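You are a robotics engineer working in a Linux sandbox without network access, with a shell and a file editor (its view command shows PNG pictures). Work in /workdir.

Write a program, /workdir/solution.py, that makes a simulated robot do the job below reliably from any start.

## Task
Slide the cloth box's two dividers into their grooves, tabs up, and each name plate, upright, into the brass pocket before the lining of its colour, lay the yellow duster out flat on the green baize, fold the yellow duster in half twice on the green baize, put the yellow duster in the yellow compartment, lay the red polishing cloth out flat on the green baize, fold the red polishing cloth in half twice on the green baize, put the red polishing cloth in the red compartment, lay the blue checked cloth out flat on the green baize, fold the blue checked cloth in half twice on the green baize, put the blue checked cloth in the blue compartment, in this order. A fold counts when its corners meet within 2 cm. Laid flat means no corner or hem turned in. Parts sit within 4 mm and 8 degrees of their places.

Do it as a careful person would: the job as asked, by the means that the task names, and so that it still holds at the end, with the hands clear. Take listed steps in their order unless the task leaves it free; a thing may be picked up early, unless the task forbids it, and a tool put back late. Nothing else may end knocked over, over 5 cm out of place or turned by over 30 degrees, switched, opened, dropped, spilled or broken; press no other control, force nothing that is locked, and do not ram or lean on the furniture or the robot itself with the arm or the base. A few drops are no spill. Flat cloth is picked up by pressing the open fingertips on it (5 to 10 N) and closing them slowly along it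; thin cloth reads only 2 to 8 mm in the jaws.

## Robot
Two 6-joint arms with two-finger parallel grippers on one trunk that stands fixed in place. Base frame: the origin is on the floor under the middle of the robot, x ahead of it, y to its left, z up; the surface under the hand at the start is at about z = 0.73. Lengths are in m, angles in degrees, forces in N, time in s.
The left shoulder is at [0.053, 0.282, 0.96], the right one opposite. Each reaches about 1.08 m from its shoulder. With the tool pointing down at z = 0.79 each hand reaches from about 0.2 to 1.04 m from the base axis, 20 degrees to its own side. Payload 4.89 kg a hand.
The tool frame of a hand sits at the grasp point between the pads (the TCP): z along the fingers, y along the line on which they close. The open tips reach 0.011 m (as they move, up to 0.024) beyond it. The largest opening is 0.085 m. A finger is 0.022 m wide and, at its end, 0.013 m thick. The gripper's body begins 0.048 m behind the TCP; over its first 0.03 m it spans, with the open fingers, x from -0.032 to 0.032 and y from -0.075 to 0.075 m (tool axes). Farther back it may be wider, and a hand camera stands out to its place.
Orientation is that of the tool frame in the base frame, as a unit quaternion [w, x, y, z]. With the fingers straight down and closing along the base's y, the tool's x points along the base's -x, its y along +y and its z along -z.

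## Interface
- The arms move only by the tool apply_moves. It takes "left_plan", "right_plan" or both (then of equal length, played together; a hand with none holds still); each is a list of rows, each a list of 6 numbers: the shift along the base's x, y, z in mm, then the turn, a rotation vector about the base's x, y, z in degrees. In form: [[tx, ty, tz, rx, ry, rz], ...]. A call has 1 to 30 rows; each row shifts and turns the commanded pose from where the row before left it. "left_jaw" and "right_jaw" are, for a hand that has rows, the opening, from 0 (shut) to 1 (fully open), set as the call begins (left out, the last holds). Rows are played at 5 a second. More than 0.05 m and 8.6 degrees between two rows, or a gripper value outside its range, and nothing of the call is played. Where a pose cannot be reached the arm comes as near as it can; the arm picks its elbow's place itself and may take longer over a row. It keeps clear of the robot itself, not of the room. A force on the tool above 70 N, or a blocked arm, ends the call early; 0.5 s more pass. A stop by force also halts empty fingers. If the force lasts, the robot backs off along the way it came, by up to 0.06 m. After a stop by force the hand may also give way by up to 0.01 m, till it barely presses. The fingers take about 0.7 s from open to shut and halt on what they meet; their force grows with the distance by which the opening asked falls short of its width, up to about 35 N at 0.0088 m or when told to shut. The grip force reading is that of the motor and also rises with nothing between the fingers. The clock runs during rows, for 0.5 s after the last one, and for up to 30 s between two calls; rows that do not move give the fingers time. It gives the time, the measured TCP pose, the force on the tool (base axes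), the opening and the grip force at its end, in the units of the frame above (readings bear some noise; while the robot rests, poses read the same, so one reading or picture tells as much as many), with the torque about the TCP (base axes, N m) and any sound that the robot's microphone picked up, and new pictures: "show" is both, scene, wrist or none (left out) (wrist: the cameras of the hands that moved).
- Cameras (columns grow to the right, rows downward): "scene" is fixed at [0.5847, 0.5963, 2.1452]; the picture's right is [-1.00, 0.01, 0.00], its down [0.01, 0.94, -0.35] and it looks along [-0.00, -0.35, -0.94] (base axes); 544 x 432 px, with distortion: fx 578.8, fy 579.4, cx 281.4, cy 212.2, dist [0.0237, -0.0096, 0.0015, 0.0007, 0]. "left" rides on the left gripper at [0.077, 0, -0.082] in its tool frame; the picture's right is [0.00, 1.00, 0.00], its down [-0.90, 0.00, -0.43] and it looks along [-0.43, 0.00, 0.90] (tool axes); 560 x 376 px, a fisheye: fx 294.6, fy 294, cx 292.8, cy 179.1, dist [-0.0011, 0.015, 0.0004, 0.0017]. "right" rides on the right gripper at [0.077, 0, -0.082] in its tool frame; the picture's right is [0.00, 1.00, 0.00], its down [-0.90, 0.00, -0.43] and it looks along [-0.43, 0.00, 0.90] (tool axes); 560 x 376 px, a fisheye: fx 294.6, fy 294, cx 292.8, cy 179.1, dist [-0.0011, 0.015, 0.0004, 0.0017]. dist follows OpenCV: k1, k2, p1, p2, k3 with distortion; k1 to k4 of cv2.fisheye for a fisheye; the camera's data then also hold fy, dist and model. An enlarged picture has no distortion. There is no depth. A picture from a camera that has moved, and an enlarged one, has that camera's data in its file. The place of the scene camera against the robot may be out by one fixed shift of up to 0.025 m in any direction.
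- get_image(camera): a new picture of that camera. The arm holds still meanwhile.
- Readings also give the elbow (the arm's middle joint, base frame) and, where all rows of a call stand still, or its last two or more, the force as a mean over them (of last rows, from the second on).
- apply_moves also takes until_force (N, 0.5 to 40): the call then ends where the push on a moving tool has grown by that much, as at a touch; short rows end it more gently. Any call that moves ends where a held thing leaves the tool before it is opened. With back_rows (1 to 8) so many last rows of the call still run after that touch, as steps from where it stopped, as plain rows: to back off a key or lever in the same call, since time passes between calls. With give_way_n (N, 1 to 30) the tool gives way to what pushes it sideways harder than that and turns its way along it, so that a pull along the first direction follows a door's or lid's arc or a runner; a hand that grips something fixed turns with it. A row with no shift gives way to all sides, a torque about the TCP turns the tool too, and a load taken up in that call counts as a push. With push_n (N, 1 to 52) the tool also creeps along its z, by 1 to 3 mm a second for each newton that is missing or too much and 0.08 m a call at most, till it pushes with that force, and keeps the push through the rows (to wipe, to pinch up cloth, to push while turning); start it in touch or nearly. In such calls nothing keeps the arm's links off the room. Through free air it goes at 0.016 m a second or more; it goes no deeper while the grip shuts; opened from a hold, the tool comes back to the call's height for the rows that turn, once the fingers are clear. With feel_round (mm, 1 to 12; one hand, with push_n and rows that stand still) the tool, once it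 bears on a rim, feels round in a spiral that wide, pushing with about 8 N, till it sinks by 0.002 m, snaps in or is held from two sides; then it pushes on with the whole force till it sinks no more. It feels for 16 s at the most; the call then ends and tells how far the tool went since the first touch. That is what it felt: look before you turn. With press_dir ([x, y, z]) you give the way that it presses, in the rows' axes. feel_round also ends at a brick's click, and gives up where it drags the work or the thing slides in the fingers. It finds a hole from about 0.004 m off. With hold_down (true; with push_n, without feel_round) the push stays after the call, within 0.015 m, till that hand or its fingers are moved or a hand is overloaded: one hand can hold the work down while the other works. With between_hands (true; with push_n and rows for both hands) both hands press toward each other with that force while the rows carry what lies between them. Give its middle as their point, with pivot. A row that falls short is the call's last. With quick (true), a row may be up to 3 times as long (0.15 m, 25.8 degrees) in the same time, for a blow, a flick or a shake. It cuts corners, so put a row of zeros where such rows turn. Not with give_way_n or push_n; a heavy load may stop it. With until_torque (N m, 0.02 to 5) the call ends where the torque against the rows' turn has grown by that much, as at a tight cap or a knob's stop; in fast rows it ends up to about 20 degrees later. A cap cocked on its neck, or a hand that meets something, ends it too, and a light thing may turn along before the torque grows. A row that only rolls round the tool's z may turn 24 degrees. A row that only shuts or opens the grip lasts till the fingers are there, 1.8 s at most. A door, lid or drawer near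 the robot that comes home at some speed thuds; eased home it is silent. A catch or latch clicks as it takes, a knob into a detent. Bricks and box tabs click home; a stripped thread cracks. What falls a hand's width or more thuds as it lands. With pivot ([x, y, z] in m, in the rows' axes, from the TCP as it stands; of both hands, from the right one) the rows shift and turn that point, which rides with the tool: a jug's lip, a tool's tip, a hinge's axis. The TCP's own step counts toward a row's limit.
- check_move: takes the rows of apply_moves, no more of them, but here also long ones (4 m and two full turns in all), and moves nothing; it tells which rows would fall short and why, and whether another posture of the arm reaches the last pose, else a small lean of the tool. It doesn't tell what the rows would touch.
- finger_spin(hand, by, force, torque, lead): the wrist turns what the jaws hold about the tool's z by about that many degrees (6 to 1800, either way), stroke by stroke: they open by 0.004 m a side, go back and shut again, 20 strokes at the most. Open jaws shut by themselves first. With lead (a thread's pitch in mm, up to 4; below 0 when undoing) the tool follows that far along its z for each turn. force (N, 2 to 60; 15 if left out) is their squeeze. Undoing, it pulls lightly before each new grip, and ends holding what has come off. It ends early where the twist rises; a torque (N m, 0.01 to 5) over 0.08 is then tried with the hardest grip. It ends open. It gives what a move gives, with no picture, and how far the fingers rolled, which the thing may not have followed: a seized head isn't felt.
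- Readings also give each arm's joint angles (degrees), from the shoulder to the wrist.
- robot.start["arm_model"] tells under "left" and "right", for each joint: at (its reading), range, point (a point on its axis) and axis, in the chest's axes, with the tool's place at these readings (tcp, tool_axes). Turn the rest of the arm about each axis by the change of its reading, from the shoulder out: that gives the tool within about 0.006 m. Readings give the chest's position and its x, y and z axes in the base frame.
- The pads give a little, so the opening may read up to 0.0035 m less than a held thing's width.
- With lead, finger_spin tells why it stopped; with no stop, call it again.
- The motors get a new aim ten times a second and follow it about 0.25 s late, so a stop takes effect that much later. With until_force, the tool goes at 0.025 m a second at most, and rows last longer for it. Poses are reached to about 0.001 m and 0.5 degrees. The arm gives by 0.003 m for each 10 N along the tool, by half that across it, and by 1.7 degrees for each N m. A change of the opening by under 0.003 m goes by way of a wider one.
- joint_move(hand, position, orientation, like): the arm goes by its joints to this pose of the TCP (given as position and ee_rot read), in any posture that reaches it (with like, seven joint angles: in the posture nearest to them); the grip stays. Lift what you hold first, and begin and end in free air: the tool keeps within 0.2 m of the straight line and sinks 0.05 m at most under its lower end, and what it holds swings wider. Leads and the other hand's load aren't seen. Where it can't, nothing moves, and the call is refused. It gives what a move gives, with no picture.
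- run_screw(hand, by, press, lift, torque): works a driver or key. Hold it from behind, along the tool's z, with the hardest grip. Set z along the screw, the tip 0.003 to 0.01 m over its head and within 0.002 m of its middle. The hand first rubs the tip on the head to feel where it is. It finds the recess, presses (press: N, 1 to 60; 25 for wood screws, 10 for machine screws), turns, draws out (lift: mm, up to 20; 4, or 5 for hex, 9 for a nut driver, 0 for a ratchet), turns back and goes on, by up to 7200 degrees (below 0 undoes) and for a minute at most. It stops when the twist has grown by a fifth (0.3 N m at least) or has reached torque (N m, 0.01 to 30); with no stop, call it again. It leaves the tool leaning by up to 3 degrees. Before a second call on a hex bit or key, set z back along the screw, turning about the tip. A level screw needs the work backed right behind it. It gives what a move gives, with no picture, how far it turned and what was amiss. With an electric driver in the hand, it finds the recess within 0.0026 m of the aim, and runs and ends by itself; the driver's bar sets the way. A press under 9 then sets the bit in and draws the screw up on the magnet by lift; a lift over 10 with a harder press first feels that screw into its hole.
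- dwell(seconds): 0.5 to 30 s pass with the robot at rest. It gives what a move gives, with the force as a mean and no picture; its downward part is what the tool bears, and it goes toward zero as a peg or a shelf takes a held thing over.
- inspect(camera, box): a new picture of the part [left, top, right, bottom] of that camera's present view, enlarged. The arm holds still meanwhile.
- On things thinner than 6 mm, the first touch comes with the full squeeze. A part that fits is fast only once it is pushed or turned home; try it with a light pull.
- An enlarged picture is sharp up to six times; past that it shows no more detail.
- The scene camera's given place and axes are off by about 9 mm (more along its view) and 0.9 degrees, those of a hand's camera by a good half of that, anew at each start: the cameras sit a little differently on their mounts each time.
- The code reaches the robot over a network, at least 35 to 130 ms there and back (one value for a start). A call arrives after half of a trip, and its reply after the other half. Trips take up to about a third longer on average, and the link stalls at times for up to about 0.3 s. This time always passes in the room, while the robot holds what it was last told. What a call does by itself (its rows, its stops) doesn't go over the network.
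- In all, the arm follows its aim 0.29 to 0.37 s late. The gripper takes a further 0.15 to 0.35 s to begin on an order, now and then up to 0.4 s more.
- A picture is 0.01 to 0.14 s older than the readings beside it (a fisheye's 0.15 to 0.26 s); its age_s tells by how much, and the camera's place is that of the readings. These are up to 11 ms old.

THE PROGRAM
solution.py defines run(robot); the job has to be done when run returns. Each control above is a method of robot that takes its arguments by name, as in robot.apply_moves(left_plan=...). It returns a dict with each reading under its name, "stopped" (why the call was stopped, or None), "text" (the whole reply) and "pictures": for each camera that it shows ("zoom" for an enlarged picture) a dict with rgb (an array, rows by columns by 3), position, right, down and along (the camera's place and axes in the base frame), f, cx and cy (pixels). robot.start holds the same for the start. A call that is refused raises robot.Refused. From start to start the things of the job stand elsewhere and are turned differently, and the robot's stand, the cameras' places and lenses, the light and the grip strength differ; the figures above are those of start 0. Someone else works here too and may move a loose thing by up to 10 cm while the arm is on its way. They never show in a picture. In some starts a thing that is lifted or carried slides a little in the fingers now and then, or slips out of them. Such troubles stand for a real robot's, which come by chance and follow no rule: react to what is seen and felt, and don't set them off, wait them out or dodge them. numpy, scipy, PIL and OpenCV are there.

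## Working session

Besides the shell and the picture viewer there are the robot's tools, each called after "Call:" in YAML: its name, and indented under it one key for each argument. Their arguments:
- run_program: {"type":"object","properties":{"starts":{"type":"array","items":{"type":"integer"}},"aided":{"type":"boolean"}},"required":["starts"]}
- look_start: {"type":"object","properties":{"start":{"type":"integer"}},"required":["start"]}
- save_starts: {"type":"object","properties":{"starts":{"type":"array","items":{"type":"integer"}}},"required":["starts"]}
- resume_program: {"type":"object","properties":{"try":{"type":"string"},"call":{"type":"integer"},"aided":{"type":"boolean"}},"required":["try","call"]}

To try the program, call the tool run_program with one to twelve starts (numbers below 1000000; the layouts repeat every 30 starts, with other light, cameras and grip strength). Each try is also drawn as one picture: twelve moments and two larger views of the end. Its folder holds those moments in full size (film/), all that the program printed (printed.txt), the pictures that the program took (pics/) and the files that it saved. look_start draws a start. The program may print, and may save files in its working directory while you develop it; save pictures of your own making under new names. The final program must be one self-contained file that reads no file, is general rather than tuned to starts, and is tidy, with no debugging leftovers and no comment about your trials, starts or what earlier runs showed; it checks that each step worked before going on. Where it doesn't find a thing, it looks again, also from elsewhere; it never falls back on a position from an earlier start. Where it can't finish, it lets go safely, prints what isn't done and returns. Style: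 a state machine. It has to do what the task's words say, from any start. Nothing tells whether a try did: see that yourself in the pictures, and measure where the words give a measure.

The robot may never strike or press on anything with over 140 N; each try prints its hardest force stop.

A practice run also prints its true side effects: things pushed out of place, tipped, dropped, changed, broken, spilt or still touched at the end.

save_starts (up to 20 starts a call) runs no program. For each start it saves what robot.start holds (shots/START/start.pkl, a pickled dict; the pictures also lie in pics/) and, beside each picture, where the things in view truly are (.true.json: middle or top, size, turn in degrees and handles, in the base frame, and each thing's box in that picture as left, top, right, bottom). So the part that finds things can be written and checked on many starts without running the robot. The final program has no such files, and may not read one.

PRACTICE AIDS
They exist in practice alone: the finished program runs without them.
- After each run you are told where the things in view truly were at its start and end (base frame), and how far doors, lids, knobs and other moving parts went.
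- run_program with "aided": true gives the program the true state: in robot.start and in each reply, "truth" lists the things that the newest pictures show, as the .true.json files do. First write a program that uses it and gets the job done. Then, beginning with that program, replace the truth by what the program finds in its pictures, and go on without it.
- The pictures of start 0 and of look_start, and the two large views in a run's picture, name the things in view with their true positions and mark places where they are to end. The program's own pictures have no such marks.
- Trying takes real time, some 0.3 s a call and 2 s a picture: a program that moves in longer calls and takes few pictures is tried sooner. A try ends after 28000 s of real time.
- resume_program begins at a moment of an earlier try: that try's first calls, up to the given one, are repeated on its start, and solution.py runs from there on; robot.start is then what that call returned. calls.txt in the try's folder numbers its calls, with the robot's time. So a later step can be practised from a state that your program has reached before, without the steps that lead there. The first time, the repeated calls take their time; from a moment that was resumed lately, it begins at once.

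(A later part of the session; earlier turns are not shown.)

```bash
cd /workdir; cat src/d_things.py
```

```text
# ---------------------------------------------------------------- the box, the blocks and the parts

COLOURS = ("yellow", "red", "blue")
LININGS = {"red": -0.176, "yellow": 0.0, "blue": 0.176}
RIM = 0.05
FLOOR = 0.006


def solid(x, y, half_x, half_y, height):
    return Pose([x, y, height / 2]), np.array([half_x, half_y, height / 2])


def ring(half_x, half_y, z, middle=(0.0, 0.0), spacing=0.02):
    """Points round a rectangle."""
    return np.vstack([np.linspace(a, b, int(np.linalg.norm(b - a) / spacing) + 1, endpoint=False)
                      for a, b in sides(rectangle(half_x, half_y, z, middle))])


def any_of(*colours):
    return lambda rgb: np.any([coloured(rgb, colour) for colour in colours], axis=0)


def none_of(*colours):
    return lambda rgb: ~any_of(*colours)(rgb)


def bounding(colour):
    """An edge test for the outline of something of one colour."""
    return lambda a, b: coloured(a, colour) & ~coloured(b, colour)


class Holder:
    """A loose thing that stands on the table and holds parts."""

    name, marks, edges, solids = "", (), (), ()

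    def __init__(self, body, table):
        self.body, self.table = body, table
        self.place = None
        self.parts = {}

    def put(self, place):
        self.place = place
        self.body.obstacles[self.name] = [(place * pose, half) for pose, half in self.solids]
        for part, seat in self.parts.items():
            self.body.obstacles[part.name] = [(place * seat * pose, half) for pose, half in part.solids]

    def give(self, part):
        del self.parts[part]
        del self.body.obstacles[part.name]

    def fit(self, views):
        """Refine its place from these views; tells whether they show it there."""
        fit = fit_edges(views, self.edges, lambda n: self.place.nudged([n[0], n[1], 0, 0, 0, n[2]]),
                        [6, 6, 3], (0.008, 0.003, 0.001))
        ways = np.array([unit(edge.b - edge.a) for edge in self.edges])
        good = (min(fit.found @ np.abs(ways[:, :2])) > 10 and fit.found.sum() > 0.3 * fit.expected.sum()
                and agreement(views, self.marks, fit.place) > 0.5)
        dbg("fit", self.name, good, fit.numbers, fit.found @ np.abs(ways[:, :2]), round(fit.found.sum() / max(fit.expected.sum(), 1), 2), round(agreement(views, self.marks, fit.place), 2), off_truth(self.name, fit.place))  #DBG
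        if good:
            self.put(fit.place)
        return good

    def spot(self, views):
        """Search the table for it in these views, trying the likeliest places in turn; tells whether it was found."""
        low, high = self.table.bounds
        own, tried = [self.name] + [part.name for part in self.parts], []

        def free(plan):
            return np.all([self.table.free(plan, 0.025, own)]
                          + [np.linalg.norm(plan.points - place.p, axis=-1) > 0.06 for place in tried], axis=0)

        while len(tried) < 3:
            place, share = search(views, self.marks, low + 0.03, high - 0.03, self.table.level, free)
            dbg("search", self.name, round(share, 2), place.p, place.yaw, off_truth(self.name, place))  #DBG
            if share < 0.5:
                break
            tried.append(place)
            self.put(place)
            if self.fit(views):
                return True
        if tried:
            self.put(tried[0])
        return False

    def locate(self, hand=None):
        """Look at it from near; if it is not there, search the table and look again."""
        for ahead in (0.0, 0.15, -0.06, None):
            if self.place:
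                views = self.table.close_views(self.place.p + 0.02 * UP, *self.viewing, hand)
                if self.fit(views):
                    return views
            if ahead is not None:
                self.spot(self.table.overview(ahead))
        raise Trouble(f"the {self.name} was not found")

    def confirm(self, hand):
        """Refine its place from where a hand stands, or else locate it anew; tells whether the hand stayed."""
        if self.fit([self.body.look(hand)]):
            return True
        self.locate(hand)
        return False


class Box(Holder):
    """The cloth box: x runs from its red to its blue end, and the pockets are on its -y side."""

    name = "cloth box"
    viewing = (0.29, 0.2)
    marks = [(any_of(colour), ring(0.064, 0.068, FLOOR, (x, 0), 0.03)) for colour, x in LININGS.items()] + [
        (any_of("pale", *COLOURS), np.vstack([ring(0.04, 0.04, FLOOR, (x, 0), 0.06) for x in LININGS.values()])),
        (any_of("mahogany"), ring(0.265, 0.0915, RIM, spacing=0.04))]
    edges = silhouette(0.269, 0.0955, 0, RIM, between("mahogany", "pale")) + [
        Edge(a, b, between("pale", colour)) for colour, x in LININGS.items()
        for a, b in sides(rectangle(0.0535, 0.0573, FLOOR, (x, 0)))]
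    solids = [solid(0, 0, 0.269, 0.0955, FLOOR)] + [
        *(solid(0, y, 0.269, 0.004, RIM) for y in (-0.0915, 0.0915)),
        *(solid(x, 0, 0.004, 0.0955, RIM) for x in (-0.265, 0.265)),
        *(solid(x, -0.1025, 0.0435, 0.007, 0.026) for x in LININGS.values())]
    grooves = [Pose.flat(x, 0, FLOOR, 90) for x in (-0.088, 0.088)]
    pockets = {colour: Pose([x, -0.1025, 0.007]) for colour, x in LININGS.items()}

    def compartment(self, colour):
        return self.place * Pose([LININGS[colour], 0, FLOOR])

    def lining(self, colour, plan):
        """The cells of a plan that lie on a compartment's floor but not on the label there."""
        floor, label = (plan.region(self.compartment(colour)(rectangle(*half))) for half in ((0.09, 0.09), (0.048, 0.052)))
        return floor & ~label


class Block(Holder):
    """An oak block with slots along its x, in which parts stand at first."""

    viewing = (0.28, 0.14)

    def __init__(self, body, table, name, half, slots):
        super().__init__(body, table)
        self.name, self.slots = name, slots
        self.marks = [(any_of("oak"), ring(*np.array(half) - 0.006, 0.02)),
                      (none_of("oak"), ring(*np.array(half) + 0.01, 0.015))]
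        self.edges = silhouette(*half, 0, 0.02, bounding("oak"))
        self.solids = [solid(0, 0, *half, 0.02)]


class PlateBlock(Block):
    def __init__(self, body, table):
        super().__init__(body, table, "plate block", (0.045, 0.07), [Pose([0, y, 0.004]) for y in (-0.048, 0, 0.048)])
        self.marks += [(any_of("oak", *COLOURS), np.vstack([slot(ring(0.03, 0, 0.04)) for slot in self.slots]))]

    def stock(self, views, parts):
        """Work out in which slots these plates stand."""
        shares = {part: [part.shown(views, self.place * slot) for slot in self.slots] for part in parts}
        dbg("stock", {p.name: np.round(v, 2) for p, v in shares.items()})  #DBG
        self.parts = {part: self.slots[np.argmax(found)] for part, found in shares.items() if max(found) > 0.5}
        self.put(self.place)


class SlottedBlock(Block):
    def __init__(self, body, table):
        super().__init__(body, table, "slotted block", (0.1, 0.04), [Pose([0, y, 0.005]) for y in (-0.022, 0.022)])

    def stock(self, views, parts):
        self.parts = self.parts or dict(zip(parts, self.slots))
        self.put(self.place)


class Part:
    """A flat part; its origin is the middle of its foot, x runs along it and y through it."""

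    def __init__(self, name, colour, length, thickness, heights, entry, drop, play):
        """heights are those of its ends and of its middle.

        entry is the depth of its seat, drop how much of that it may slide down by itself, and
        play how much longer the seat is.
        """
        self.name, self.colour, self.entry, self.drop, self.play = name, colour, entry, drop, play
        self.length, self.thickness, self.height = length, thickness, heights[1]
        self.edges = silhouette(length / 2, thickness / 2 - 0.0006, 0, heights[0], between(colour, "green"))
        self.solids = [solid(0, 0, length / 2, thickness / 2, heights[0]), solid(0, 0, 0.035, thickness / 2, heights[1])]
        self.corners = np.vstack([rectangle(length / 2, thickness / 2, z) for z in (0, self.height)])
        self.top = np.array([(x, 0, self.height - z) for x in np.linspace(-0.024, 0.024, 13) for z in (0.003, 0.006, 0.009)])
        inner, outer = (ring(length / 2 + more, heights[0] / 2 + more, 0, (0, heights[0] / 2), 0.008)[:, [0, 2, 1]]
                        for more in (-0.004, 0.004))
        self.marks = [(any_of(colour), inner), (none_of(colour), outer[outer[:, 2] < heights[0]])]

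    def shown(self, views, place):
        """How well the views show its top at a place, where it may lean a little."""
        return max(agreement(views, [(any_of(self.colour), self.top)], place.nudged([0, 0, 0, lean, 0, 0]))
                   for lean in range(-6, 7, 2))


def divider(name):
    return Part(name, "oak", 0.174, 0.006, (0.044, 0.066), RIM - FLOOR, 0.0, 0.001)


def plate(colour):
    return Part(colour + " name plate", colour, 0.07, 0.004, (0.064, 0.064), 0.019, 0.01, 0.002)


# ---------------------------------------------------------------- fitting a part

HALF_TURN = Pose.flat(0, 0, 0, 180)
CARRY = 0.1
SHOW = 0.05
# Heights over a grasp, each with how much wider than the part the fingers are on their way down to it.
NARROWING = ((0.015, 0.028), (0.0, 0.009))

Grasp = namedtuple("Grasp", "hand tool width seat")


class Fitter:
    """Takes one part from where it stands, and slides it into its seat in the box."""

    def __init__(self, body, table, box, part):
        self.body, self.table, self.box, self.part = body, table, box, part
        self.grasp = None
        self.tool = None

    @property
    def hand(self):
        return self.grasp.hand

    def holds(self):
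        """Ways to hold the part by its top, as (cost, the tool's pose in the part's frame, width), the best first."""
        part, found = self.part, []
        for yaw, lean, depth in product((0, 180, 90, -90), range(-48, 49, 6), (0.032, 0.028, 0.022)):
            width = part.length if yaw % 180 else part.thickness
            r = pointing(yaw, lean, yaw)
            if width < WIDEST - 0.01:
                tips = at(r[:2, 2] * depth * 0.4, part.height - depth)
                found.append((abs(lean) + 40 * bool(yaw % 180) - 500 * depth, tips_at(tips, r, width), width))
        return sorted(found, key=lambda entry: entry[0])

    def has_room(self, pose, width):
        return all(self.body.room(pose.shifted(lift * UP), min(width + more, WIDEST), [self.part.name]) > 0.0025
                   for lift, more in ((0, 0), *NARROWING))

    def fits_at(self, hand, place, tool, width):
        """Whether a hand can hold the part at a place and over it, and open there."""
        pose = place * tool
        return all(self.body.reaches(hand, pose.shifted(lift * UP)) for lift in (0, CARRY)) and self.has_room(pose, width)

    def choose(self, place, seats):
        """The least awkward grasp that serves both where the part stands and in one of these seats."""
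        options = []
        for hand, seat in product(HANDS, [seat * flip for seat in seats for flip in (Pose([0, 0, 0]), HALF_TURN)]):
            arm, places = self.body.arms[hand], ((self.box.place * seat).shifted(self.part.drop * UP), place)
            for cost, tool, width in self.holds():
                if len(options) and cost > min(options)[0]:
                    break
                if all(self.fits_at(hand, where, tool, width) for where in places) and self.showing(hand, tool):
                    poses = [where * tool for where in places]
                    cost += abs(arm.yaw(poses[0]) - arm.yaw(poses[1])) / 20 + sum(
                        abs(arm.yaw(pose) - arm.heading(pose)) / 15 + 2 * hypot(*pose.p - arm.base) for pose in poses)
                    options.append((cost, len(options), Grasp(hand, tool, width, seat)))
        if not options:
            raise Trouble(f"no hand can take the {self.part.name} to its place")
        dbg("grasp", min(options)[0], min(options)[2].hand, min(options)[2].width, swing_and_twist((place * min(options)[2].tool).r), min(options)[2].tool.p)  #DBG
        return min(options)[2]

    def showing(self, hand, tool):
        """Poses of both hands in which one holds the part low over the baize, and the other sees its face."""
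        other, side = OTHER[hand], SIDE[OTHER[hand]]
        twist = swing_and_twist(tool.r)[1]
        facing = side * np.sign(tool.r[:2, 2] @ toward(twist) + 1e-3)
        yaws = (0, 25, -25) if abs(tool.r[1, 1]) > 0.5 else (55 * facing, 40 * facing, -55 * facing)
        for yaw, aside in product(yaws, (0.05, -0.02, -0.09)):
            place = Pose.flat(*self.table.at(-0.02, aside * side, SHOW), yaw - twist)
            r = pointing(0, 25, -90 * side)
            eye = place([0, 0, 0.03]) + [-0.06, 0.23 * side, 0.18]
            poses = {hand: place * tool, other: Pose(eye - r @ CAMERA, r)}
            if all(self.body.reaches(*entry) for entry in poses.items()) and self.body.clearance(poses) > 0.015:
                return poses
        return None

    def is_held(self):
        return bool(self.grasp) and self.body.loaded(self.hand) and abs(self.body.opening(self.hand) - self.grasp.width) < 0.004

    def close_on(self, pose, stages):
        """Lower the open fingers to a pose round the part, and shut them."""
        body, hand = self.body, self.hand
        for lift, more in stages:
            body.follow({hand: [pose.shifted(lift * UP)]}, step=0.005, jaws={hand: self.grasp.width + more}, until_force=5)
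            if body.pose(hand).p[2] > pose.p[2] + lift + 0.005:
                raise Trouble(f"the hand met something on its way down to the {self.part.name}")
        body.stay([hand], 1, jaw=0)
        self.tool = self.grasp.tool
        if not self.is_held():
            raise Trouble(f"the {self.part.name} was not caught")

    def take(self, holder, seats):
        """Draw the part out of a holder, with a grasp that suits one of these seats."""
        body, slot = self.body, holder.parts[self.part]
        self.grasp = hand, tool, width, _ = self.choose(holder.place * slot, seats)
        pose = holder.place * slot * tool
        self.table.bring(hand, pose.shifted(CARRY * UP), width + NARROWING[0][1], rest=2)
        stayed = holder.confirm(hand)
        dbg_shot("over")  #DBG
        if np.linalg.norm((holder.place * slot * tool).p - pose.p) > 0.012:
            raise Trouble(f"the {holder.name} has been moved")
        if not stayed:
            self.table.bring(hand, pose.shifted(CARRY * UP), width + NARROWING[0][1])
        body.travel({hand: [pose.shifted(0.045 * UP)]}, step=0.03, rest=1)
        self.close_on(pose, NARROWING)
        holder.give(self.part)
        body.shift({hand: 0.024 * UP}, step=0.008)

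    def slipped(self, view, held):
        """The tool's pose, shifted and turned between its pads, with which the view shows the part best."""
        shifts = np.array(list(product(np.arange(-0.01, 0.011, 0.002), [0], np.arange(-0.02, 0.033, 0.002))))
        options = []
        for angle in range(-30, 31, 2):
            place = held.nudged([0, 0, 0, 0, angle, 0]) * self.grasp.tool.inverse()
            score = sum(test(view.colours(place(points) + shifts[:, None] @ held.r.T)).mean(axis=1)
                        for test, points in self.part.marks) - np.abs(shifts).sum(axis=1) - abs(angle) / 1000
            options.append((score.max(), angle, shifts[np.argmax(score)]))
        _, angle, shift = max(options, key=lambda option: option[0])
        return held.nudged([*shift * 1000, 0, angle, 0])

    def gauge(self):
        """Show the part to the other hand's camera, to learn how it sits in the fingers."""
        body, hand, other = self.body, self.hand, OTHER[self.hand]
        poses, inside = self.showing(hand, self.grasp.tool), self.grasp.tool.inverse()
        self.table.make_way(hand, poses[hand])
        body.travel({hand: [self.table.raised(body.pose(hand), 0.18), poses[hand].shifted((CARRY - SHOW + 0.02) * UP), poses[hand]]}, step=0.04)
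        self.table.send({other: poses[other]}, jaws={other: WIDEST}, rest=2)
        held = body.pose(hand)
        view = body.zoom(body.look(other), (held * inside)(self.part.corners), 0.035)
        rough = self.slipped(view, held)
        fit = fit_edges([view], self.part.edges, lambda n: rough.nudged([n[0], 0, n[1], 0, n[2], 0]) * inside,
                        [5, 5, 5], (0.005, 0.0015))
        dbg("gauge", (held.inverse() * rough).p, (held.inverse() * fit.place * self.grasp.tool).p, turn_between(held.r, (fit.place * self.grasp.tool).r), fit.found[fit.expected > 0], fit.expected[fit.expected > 0], off_truth(self.part.name, fit.place))  #DBG
        dbg_shot("gauge")  #DBG
        if fit.found.sum() < 0.3 * fit.expected.sum():
            raise Trouble(f"the {self.part.name} was not made out in the hand")
        self.tool = fit.place.inverse() * held

    def sits_well(self):
        """Whether the part is still about where it was grasped."""
        now, first = self.tool, self.grasp.tool
        return np.linalg.norm(now.p - first.p) < 0.008 and np.linalg.norm(turn_between(now.r, first.r)) < 4

    def stand_on_baize(self):
        """Lower the part upright until its foot is on the baize, and loosen the fingers; gives its place."""
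        body, hand = self.body, self.hand
        shown = self.showing(hand, self.grasp.tool)[hand] * self.grasp.tool.inverse()
        place = shown.shifted(-SHOW * UP)
        self.table.make_way(hand)
        body.travel({hand: [shown * self.tool]}, step=0.03)
        body.follow({hand: [(place * self.tool).shifted(-0.004 * UP)]}, step=0.004, until_force=3)
        body.stay([hand], 1, jaw=self.grasp.width + 0.004)
        return place

    def regrip(self):
        self.close_on(self.stand_on_baize() * self.grasp.tool, NARROWING[1:])
        self.body.shift({self.hand: SHOW * UP}, step=0.02)

    def over_seat(self, lift):
        return (self.box.place * self.grasp.seat).shifted(lift * UP).nudged(_S.get("six", np.zeros(6)))  #DBG
        return (self.box.place * self.grasp.seat).shifted(lift * UP)

    def lift(self):
        """How high the part's foot is over its seat."""
        return (self.body.pose(self.hand) * self.tool.inverse()).p[2] - self.over_seat(0).p[2]

    def approach(self):
        """Carry the part over its seat, and make sure that the box is still there."""
        body, hand = self.body, self.hand
        hover = self.over_seat(CARRY) * self.tool
        self.table.make_way(hand, hover)
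        body.travel({hand: [Pose(at(body.pose(hand).p, hover.p[2]), body.pose(hand).r), hover]}, step=0.04, rest=2)
        if not self.box.confirm(hand):
            self.table.send({hand: self.over_seat(CARRY) * self.tool})
        dbg_shot("hover")  #DBG

    def lower_to(self, place, force=5.0):
        """Bring the part down to a place; tells whether it met nothing on the way."""
        return self.body.follow({self.hand: [place * self.tool]}, step=0.005, until_force=force)

    def hook_in(self):
        """Put the part's nearer end in first, feel for the seat's end with it, and level it there; tells whether that worked."""
        body, hand, part = self.body, self.hand, self.part
        way = np.array([np.sign(self.over_seat(0).inverse()(body.arms[hand].base)[0]), 0, 0])
        end = way * part.length / 2 + 0.005 * UP

        def tilted(lift, gap=0.004, rise=0.013, aside=0.0):
            pitch = cross(UP, way) * degrees(rise / part.length)
            return self.over_seat(part.entry + lift) * Pose(way * (part.length / 2 - gap) + [0, aside, 0], turn(pitch)) * Pose(-end)

        body.travel({hand: [tilted(0.03) * self.tool]}, step=0.02)
        for aside in (0.0, 0.0017, -0.0017):
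            if all(self.lower_to(tilted(lift, aside=aside), 3) for lift in (0.013, 0.008, 0)[bool(aside):]):
                break
            dbg("missed", aside, self.lift())  #DBG
        else:
            return False
        if body.shift({hand: 0.011 * self.over_seat(0).r @ way}, step=0.0006, until_force=2.5):
            return False
        body.stay([hand], 2)
        touch = self.over_seat(0).inverse()((body.pose(hand) * self.tool.inverse())(end))
        dbg("wall", (touch - end) @ way, touch[1:], body.force(hand))  #DBG
        self.tool = self.tool.shifted(way * ((touch - end) @ way - 0.35 * part.play) + [0, aside / 2, 0])
        return body.follow({hand: [tilted(0, 0, 0) * self.tool]}, swing=2.0, until_force=6)

    def insert(self):
        """Lower the part into its seat; tells whether it went in."""
        body, hand, part = self.body, self.hand, self.part
        lowest = next((lift for lift in np.arange(-0.003, part.drop, 0.001)
                       if self.has_room(self.over_seat(lift) * self.tool, self.grasp.width)), part.drop)
        hooked = self.hook_in()
        if hooked:
            self.lower_to(self.over_seat(lowest), 8)
        dbg("inserted", part.name, hooked, lowest, self.lift(), (body.pose(hand) * self.tool.inverse()).p - self.over_seat(0).p)  #DBG
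        return hooked and self.is_held() and self.lift() < 0.012

    def press_home(self):
        """Let go of the part, and press on its top; gives how much too high that is."""
        body, hand = self.body, self.hand
        body.stay([hand], 1, jaw=self.grasp.width + NARROWING[1][1])
        top = tips_at(self.over_seat(0)([0, 0, self.part.height]), body.pose(hand).r, 0)
        top = top.shifted(at(top.r[:, 0], 0) * np.clip(top.r[2, 0] * 0.04, -0.008, 0.008))
        body.shift({hand: 0.05 * UP}, step=0.025)
        body.travel({hand: [top.shifted(0.03 * UP)]}, jaws={hand: 0}, rest=2)
        body.shift({hand: -0.036 * UP}, step=0.004, until_force=6)
        height = body.pose(hand).p[2] - top.p[2]
        dbg("pressed", self.part.name, height, body.force(hand))  #DBG
        body.shift({hand: 0.04 * UP})
        return height
```

```bash
cd /workdir; cat src/e_outline.py src/f_pair.py
```

```text
# ---------------------------------------------------------------- a cloth's outline

# Weights of red, green and blue that give a cloth's shading without its pattern.
PLAIN = {"yellow": (1, 0, 0), "red": (1, 0, 0), "blue": (-0.48, 0, 1)}

Corner = namedtuple("Corner", "tip legs angle blunt")


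def patch_of(colour, views, plan, visible):
    """The cells of a plan that have a colour in all views in which they are visible."""
    shown = [morph(coloured(view.colours(plan.points), colour), cv2.MORPH_CLOSE,
                   2 * int((0.003 if colour == "blue" else 0.001) / plan.cell) + 1) for view in views]
    _S["picture"] = sum(v.colours(plan.points) * s[..., None] for v, s in zip(views, visible)) / np.maximum(np.sum(visible, 0), 1)[..., None]  #DBG
    return morph(np.all(shown | ~np.array(visible), axis=0) & np.any(visible, axis=0), cv2.MORPH_OPEN, 3)


def hem_lines(view, colour, plan):
    """The cells of a plan that lie in a thin dark line, as along the edge of a layer of cloth."""
    light = np.log(np.maximum(view.colours(plan.points) @ np.float32(PLAIN[colour]), 0) + 5)
    depth = cv2.morphologyEx(cv2.GaussianBlur(light, (0, 0), 0.6), cv2.MORPH_BLACKHAT, np.ones((5, 5), np.uint8))
    offsets = np.indices((11, 11)).T - 5
    strokes = [np.maximum(1 - np.abs(offsets @ toward(angle)), 0) for angle in range(0, 180, 15)]
    lasting = np.max([cv2.filter2D(depth, -1, stroke / stroke.sum()) for stroke in strokes], axis=0)
    noise = np.median(lasting[coloured(view.colours(plan.points), colour)])
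    return without_specks((np.minimum(lasting, depth) > 0.035 + noise) & view.sees(plan.points), 16)


def top_layer(views, colour, whole):
    """The outline of the uppermost layer of a folded cloth: what its middle is joined to without a hem between."""
    plan = Plan(whole.points.min(0) - 0.01, whole.points.max(0) + 0.01, whole.plan.points[0, 0, 2], 0.0008)
    nearest = np.argmin([np.linalg.norm(plan.points - view.pose.p, axis=-1) for view in views], axis=0)
    smooth = plan.region(whole.points) & ~np.choose(nearest, [hem_lines(view, colour, plan) for view in views])
    core = biggest_patch(cv2.erode(smooth.astype(np.uint8), np.ones((37, 37), np.uint8), borderValue=0))
    _S["picture"] = np.choose(nearest[..., None], [v.colours(plan.points) for v in views]) * (0.5 + 0.5 * smooth[..., None])  #DBG
    return Outline(cv2.dilate(core.astype(np.uint8), np.ones((41, 41), np.uint8)), plan)


class Outline:
    """The outline of the biggest patch of a plan's cells, counter-clockwise."""

    def __init__(self, mask, plan):
        self.picture = _S["picture"]  #DBG
        contours, _ = cv2.findContours(biggest_patch(mask).astype(np.uint8), cv2.RETR_EXTERNAL, cv2.CHAIN_APPROX_NONE)
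        if not contours:
            raise Astray("the cloth is not where it was looked for")
        self.plan, self.points = plan, plan.place(contours[0][:, 0])
        x, y = self.points.T
        area = np.sum(x * np.roll(y, -1) - y * np.roll(x, -1)) / 2
        self.points, self.area = self.points[::1 if area > 0 else -1], abs(area)
        self.mask = plan.region(self.points)
        rows, columns = np.nonzero(self.mask)
        self.middle = plan.place([columns.mean(), rows.mean()])
        self.corners = self.find_corners() if self.area > 0.002 else []

    def cut_off(self, views):
        """Whether it may go on beyond what the views or the plan take in."""
        unseen = ~np.any([view.sees(self.plan.points) for view in views], axis=0)
        unseen[[0, -1]] = unseen[:, [0, -1]] = True
        return np.sum(morph(unseen, cv2.MORPH_DILATE, 5) & self.mask) * self.plan.cell > 0.05

    def covers(self, points):
        return sample(self.mask.astype(np.float32), self.plan.pixel(points)) > 0.5

    def gap(self, point):
        return np.linalg.norm(self.points - point, axis=1).min()

    def within(self, point):
        """The point itself if it is covered, else the nearest one that is."""
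        return point if self.covers(point) else self.points[np.argmin(np.linalg.norm(self.points - point, axis=1))]

    def leg(self, index, sense):
        """The straight stretch that leaves the outline's point: a point of it, its way and its length."""
        run = np.roll(self.points, -index, axis=0)
        run = np.vstack([run[:1], run[:0:-1]]) if sense < 0 else run
        first = int(0.008 / self.plan.cell)
        last = first + 4
        while last < len(run) // 2:
            chord = run[last] - run[first]
            if np.abs((run[first:last] - run[first]) @ across(unit(chord))).max() > 0.002 + 0.02 * np.linalg.norm(chord):
                break
            last += 2
        part = run[first:min(last - 3, first + int(0.07 / self.plan.cell))]
        way = np.linalg.svd(part - part.mean(0))[2][0]
        return part.mean(0), way * np.sign(way @ (run[last] - run[0])), np.linalg.norm(run[last - 2] - run[0])

    def find_corners(self):
        """The outline's convex bends, each with the two straight legs that meet in it."""
        arm = int(0.02 / self.plan.cell)
        before = self.points - np.roll(self.points, arm, axis=0)
        after = np.roll(self.points, -arm, axis=0) - self.points
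        bend = np.degrees(np.arctan2(before[:, 0] * after[:, 1] - before[:, 1] * after[:, 0], np.sum(before * after, 1)))
        corners = []
        while bend.max() > 40:
            index = int(np.argmax(bend))
            bend[np.arange(index - arm, index + arm + 1) % len(bend)] = 0
            (p, u, a), (q, v, b) = self.leg(index, 1), self.leg(index, -1)
            angle = np.degrees(np.arccos(np.clip(u @ v, -1, 1)))
            tip = p + u * ((q - p) @ across(v)) / (u @ across(v)) if 50 < angle < 130 else self.points[index]
            corners.append(Corner(tip, ((u, a), (v, b)), angle, self.gap(tip)))
        return corners

    def frame(self):
        """The corners of the smallest rectangle round it: near right, far right, far left, near left."""
        box = cv2.boxPoints(cv2.minAreaRect((self.points * 1000).astype(np.float32))).astype(float) / 1000
        return np.array(sorted(box, key=lambda p: heading(p - box.mean(0))))

    def size(self):
        """The width and the length of its frame."""
        return sorted(np.linalg.norm(a - b) for a, b in sides(self.frame())[:2])

    def corner_near(self, point, within=0.035):
        near = [corner for corner in self.corners if np.linalg.norm(corner.tip - point) < within]
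        return min(near, key=lambda corner: np.linalg.norm(corner.tip - point), default=None)

    def quadrilateral(self):
        """Its four outermost points, in the order of frame."""
        frame = self.frame()
        return np.array([self.points[np.argmax(self.points @ unit(p - frame.mean(0)))] for p in frame])

    def squared(self):
        """Where its four sides would meet if they ran straight on, and how much is missing at each of these points."""
        frame, tips = self.frame(), []
        for before, point, after in zip(np.roll(frame, 1, axis=0), frame, np.roll(frame, -1, axis=0)):
            axes = np.array([unit(after - point), unit(before - point)])
            outermost = self.points[np.argmin(self.points @ axes.sum(axis=0))]
            local = (self.points - outermost) @ axes.T
            lines = []
            for along, depth in (local.T, local.T[::-1]):
                near = (along > 0.022) & (along < 0.065) & (depth < 0.6 * along)
                slope = np.clip(np.polyfit(along[near], depth[near], 1)[0], -0.1, 0.1) if near.sum() > 20 else 0.0
                lines.append((slope, np.median((depth - slope * along)[near]) if near.any() else 0.0))
            (a, b), (c, d) = lines
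            tips.append(outermost + np.linalg.solve([[-a, 1], [1, -c]], [b, d]) @ axes)
        return np.array(tips), np.array([np.linalg.norm(tip - self.within(tip)) for tip in tips])

    def own_corners(self):
        """Where the cloth's corners lie if what is missing at each is turned in."""
        tips, missing = self.squared()
        return np.array([tip + unit(self.middle - tip) * max(gap, 2 * gap - 0.005) for tip, gap in zip(tips, missing)])

    def ends(self):
        """The middles of its two short sides, if it is oblong."""
        a, b, c, _ = frame = self.frame()
        return self.edge_middles(unit(max(b - a, c - b, key=np.linalg.norm)), frame.mean(0))

    def edge_middles(self, way, middle):
        """Where a line through middle enters and leaves it, moved sideways to the middle of those edges."""
        found = []
        for out in (-way, way):
            along, aside = (self.points - middle) @ out, (self.points - middle) @ across(way)
            depth = np.median(along[(along > 0) & (np.abs(aside) < 0.02)])
            band = aside[(along > depth - 0.045) & (along < depth - 0.02)]
            found.append(middle + out * depth + across(way) * (np.percentile(band, 15) + np.percentile(band, 85)) / 2)
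        return found

    def straying(self, polygon):
        """How far the outline gets from a polygon."""
        contour = (polygon * 1000).astype(np.float32)
        return max(abs(cv2.pointPolygonTest(contour, tuple(p), True)) for p in self.points[::3] * 1000) / 1000
# ---------------------------------------------------------------- both hands on a cloth

LEANS = sorted(product(range(-30, 50, 10), repeat=2), key=lambda leans: leans[0] ** 2 + leans[1] ** 2)
LOOSE = 0.018
PINCH = 0.044


class Stand(namedtuple("Stand", "x y height angle span tilt", defaults=[0.0])):
    """A place of the two hands side by side, their fingers closing across the line between them.

    x, y is the middle between the fingertips, height their height over the table, angle the
    heading from the right to the left, and tilt how far the fingers point to the pair's front.
    """

    @staticmethod
    def on(left, right, height=0.0):
        return Stand(*(left + right)[:2] / 2, height, 90 + wrap(heading(left - right) - 90),
                     np.linalg.norm((left - right)[:2]))

    @property
    def middle(self):
        return np.array([self.x, self.y])

    @property
    def front(self):
        return toward(self.angle - 90)

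    def point(self, hand):
        return self.middle + toward(self.angle) * SIDE[hand] * self.span / 2

    def moved(self, by=(0.0, 0.0), **changes):
        return self._replace(x=self.x + by[0], y=self.y + by[1], **changes)

    def toward(self, other, share):
        return Stand(*(np.array(self) + share * (np.array(other) - self)))


class Pair:
    """The two hands working together on the table."""

    def __init__(self, body, table):
        self.body, self.table = body, table
        self.leans = None

    def present(self):
        left, right = (self.body.pose(hand)([0, 0, tip_reach(0)]) for hand in HANDS)
        return Stand.on(left, right, (left[2] + right[2]) / 2 - self.table.level)

    def hand_at(self, hand, stand, lean, opening):
        """A hand's pose at a stand, leaning so far outward; off the table it tilts as need be."""
        inward = stand.angle - (180 if hand == "left" else 0)
        point = at(stand.point(hand), self.table.level + stand.height)
        for more in (0,) if stand.height < 0.002 else (0, 12, -12, 24, -24, 36, -36):
            r = turn(at(-toward(stand.angle), 0) * (stand.tilt + more)) @ pointing(inward, lean, inward)
            pose = tips_at(point, r, opening)
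            if self.body.reaches(hand, pose) and (stand.height > 0.1 or self.body.room(pose, opening) > 0.004):
                return pose
        return None

    def unbroken(self, hand, poses):
        """Whether the wrist can go from each of these poses to the next without turning the long way round."""
        return np.all(np.abs(np.diff([self.body.arms[hand].yaw(pose) for pose in poses])) < 150)

    def plan(self, stands, openings, leans=None):
        """The least leans with which both hands can take these stands, and their poses there; or None."""
        known = {}

        def path(hand, lean):
            if (hand, lean) not in known:
                poses = list(takewhile(bool, (self.hand_at(hand, s, lean, w) for s, w in zip(stands, openings))))
                known[hand, lean] = poses if len(poses) == len(stands) and self.unbroken(hand, poses) else None
            return known[hand, lean]

        for left, right in ([leans] if leans else []) + LEANS:
            if path("left", left) and path("right", right):
                paths = {"left": path("left", left), "right": path("right", right)}
                if all(self.body.clearance(dict(zip(HANDS, poses))) > 0.003 for poses in zip(*paths.values())):
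                    return (left, right), paths
        return None

    def route(self, stands, opening=0.0, start=None, leans=None):
        """The leans and paths that take the hands from start through these stands, or None."""
        marks = []
        for last, stand in zip([start or self.present(), *stands], stands):
            count = int(abs(stand.angle - last.angle) // 30) + 1
            marks += [last.toward(stand, (k + 1) / count) for k in range(count)]
        planned = self.plan(marks, [opening] * len(marks), leans)
        if planned:
            return planned
        paths = {hand: [] for hand in HANDS}
        for mark in marks:
            planned = self.plan([mark], [opening], leans if mark.height < 0.07 else None)
            if planned is None:
                return None
            for hand in HANDS:
                paths[hand] += planned[1][hand]
        return (planned[0], paths) if all(self.unbroken(hand, paths[hand]) for hand in HANDS) else None

    def prepare(self, stand, onward):
        """Choose leans for a pinch at a stand; tells whether the hands can get there and go on from it."""
        planned = abs(stand.angle - 90) < 125 and self.plan([stand, stand], [PINCH, 0])
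        route = planned and self.route([stand.moved(height=0.09), stand, *onward], leans=planned[0])
        if route and self.body.passable(route[1]):
            self.leans = planned[0]
            return True
        return False

    def move(self, stands, opening=0.0, brisk=False, **how):
        """Go through stands, keeping the present leans where that can be done."""
        route = self.route(stands, opening, leans=self.leans)
        if route is None:
            raise Trouble("the two hands cannot go that way together")
        self.leans, paths = route
        (self.body.hurry if brisk else self.body.travel)(paths, **how)

    def to_lookout(self):
        """Bring the empty hands over the baize, each camera over its half."""
        here, there = self.present(), Stand(*self.table.middle, 0.27, 90, 0.19)
        wide = {hand: WIDEST for hand in HANDS}
        route = here.span < 0.4 and self.route([here.moved(height=max(here.height, 0.11)), there])
        if route and self.body.passable(route[1]):
            self.body.hurry(route[1], jaws=wide, rest=2)
        else:
            self.table.send({hand: path[0] for hand, path in self.plan([there], [0])[1].items()}, jaws=wide, rest=2)
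        self.leans = None

    def pinch(self, stand, inward=None):
        """Pinch at a stand. Given the way into the cloth, the inner fingers pin it and the outer ones scoop."""
        leans = self.leans
        self.move([stand.moved(height=0.09)], PINCH, brisk=True, jaws={hand: PINCH for hand in HANDS}, rest=1)
        self.leans = leans
        self.move([stand.moved(height=0.02), stand.moved(height=0.0005)], PINCH, step=0.025)
        if inward is None:
            self.body.pinch(HANDS)
        else:
            self.body.press(HANDS)
            self.body.sweep({hand: -inward for hand in HANDS}, PINCH, 0)
        if not all(self.body.loaded(hand) for hand in HANDS):
            raise Trouble("the cloth was not caught by both hands")

    def stretch(self):
        """Draw the hands apart until the cloth is taut; gives their span."""
        if self.body.shift({hand: [0, 0.1 * SIDE[hand], 0] for hand in HANDS}, step=0.005, until_force=2):
            raise Trouble("the cloth did not come taut between the hands")
        return self.present().span

    def let_go(self, stand, way):
        """Ease the fingers open, and draw them off so that what they held falls that way."""
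        self.body.stay(HANDS, 1, jaw=LOOSE)
        offs = [stand.moved(way * far, height=stand.height + 0.025) for far in (0.03, 0.02, 0.01, 0.0)]
        self.move([next((off for off in offs if self.plan([off], [LOOSE])), offs[-1])], LOOSE, step=0.013)

    def iron(self, stand, way):
        """Pin the cloth with the rear fingers just behind a stand, and stroke the front ones out over its hem."""
        start = stand.moved(-0.014 * way, tilt=0.0)
        self.move([start.moved(height=0.035)], jaws={hand: 0 for hand in HANDS}, rest=1)
        self.move([start.moved(height=0.0005)], step=0.015)
        self.body.press(HANDS)
        self.body.sweep({hand: way for hand in HANDS}, 0, 0.034)
        self.body.shift({hand: 0.04 * UP for hand in HANDS})

    def drag(self, points, shifts):
        """Slide the uppermost cloth at a left and a right point by these shifts; tells whether that was in reach."""
        start, end = Stand.on(*points), Stand.on(*points + shifts)
        planned = self.plan([start, end], [0, 0])
        if not planned:
            return False
        self.move([start.moved(height=0.09)], brisk=True, jaws={hand: 0 for hand in HANDS}, rest=1)
        self.leans = planned[0]
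        self.move([start.moved(height=0.02), start.moved(height=0.002)], step=0.025)
        self.body.drag(dict(zip(HANDS, shifts)))
        return True


# ---------------------------------------------------------------- one hand on a cloth

BITE = 0.032


class Single:
    """One hand working on the table, its fingers closing along a given way."""

    def __init__(self, body, table, hand, way, quarter):
        """quarter is the hand's yaw counted from the way: 90 or -90."""
        self.body, self.table, self.hand = body, table, hand
        self.way, self.quarter = way, quarter

    def tips(self, point, height, lean=0.0, opening=0.0):
        """The pose with the fingertips over a point, pointing along the way by lean; None if it cannot be taken."""
        for roll in (0, 10, -10, 20, -20, 30, -30):
            r = turn(at(self.way, 0) * roll) @ pointing(heading(self.way) + self.quarter, lean, heading(self.way))
            pose = tips_at(at(point, self.table.level + height), r, opening)
            if self.body.reaches(self.hand, pose) and self.body.room(pose, opening) > 0.003:
                return pose
        return None

    def awkwardness(self, poses):
        """How far the poses lean and turn the wrist; infinite if they cannot be taken one after the other."""
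        if not all(poses):
            return np.inf
        arm = self.body.arms[self.hand]
        yaws = np.array([arm.yaw(pose) - arm.heading(pose) for pose in poses])
        if np.any(np.abs(np.diff(yaws)) > 170):
            return np.inf
        return np.mean([abs(pose.r[2, 0]) for pose in poses]) * 200 + np.abs(yaws).max() / 10

    def over_edge(self, edge):
        """The poses that bring the open fingers down on an edge that the way leads into."""
        return [self.tips(edge + self.way * (BITE - PINCH / 2), height, 3, PINCH) for height in (0.1, 0.025, 0.001)]

    def scoop(self, edge):
        """Pin the cloth with the inner finger, and scoop all layers of its edge up against it with the outer one."""
        body, hand = self.body, self.hand
        above, *down = self.over_edge(edge)
        self.table.bring(hand, above, PINCH, rest=1)
        body.travel({hand: down}, step=0.025)
        body.press([hand])
        body.sweep({hand: -self.way}, PINCH, 0)
        if not body.loaded(hand):
            raise Trouble("the cloth's edge was not caught")

    def let_go(self, way):
        self.body.stay([self.hand], 1, jaw=0.022)
        self.body.shift({self.hand: at(way * 0.033, 0.022)}, step=0.013)

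    def touch(self, point, opening=0.0):
        """Bear down with one fingertip at a point, and the other one that far on along the way."""
        body, hand = self.body, self.hand
        above, *down = (self.tips(point + self.way * opening / 2, height, 0, opening) for height in (0.035, 0.015, 0.002))
        if not (above and all(down)):
            raise Trouble("the hand cannot come down on that part of the cloth")
        if body.is_at(hand, above, 0.08, 25):
            body.travel({hand: [above]}, jaws={hand: opening}, rest=1)
        else:
            self.table.bring(hand, above, opening, rest=1)
        body.travel({hand: down}, step=0.02)
        body.press([hand])

    def stroke(self, point, *openings):
        """Pin the cloth at a point with one finger, and stroke along the way with the other, from opening to opening."""
        self.touch(point, openings[0])
        for first, last in zip(openings, openings[1:]):
            self.body.sweep({self.hand: self.way}, first, last)
        self.body.shift({self.hand: 0.04 * UP})


def handiest(body, table, point, way, opening=0.0):
    """The hand, and its turn, that works most easily at a point with its fingers closing along a way."""
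    def cost(single):
        poses = [single.tips(point + way * opening * share, height, 0, opening)
                 for share, height in ((0.5, 0.1), (0.5, 0.002), (0, 0.002))]
        return single.awkwardness(poses) - 60 * SIDE[single.hand] * (point[1] - table.middle[1] / 2)

    return min((Single(body, table, hand, way, quarter) for hand, quarter in product(HANDS, (90, -90))), key=cost)
```

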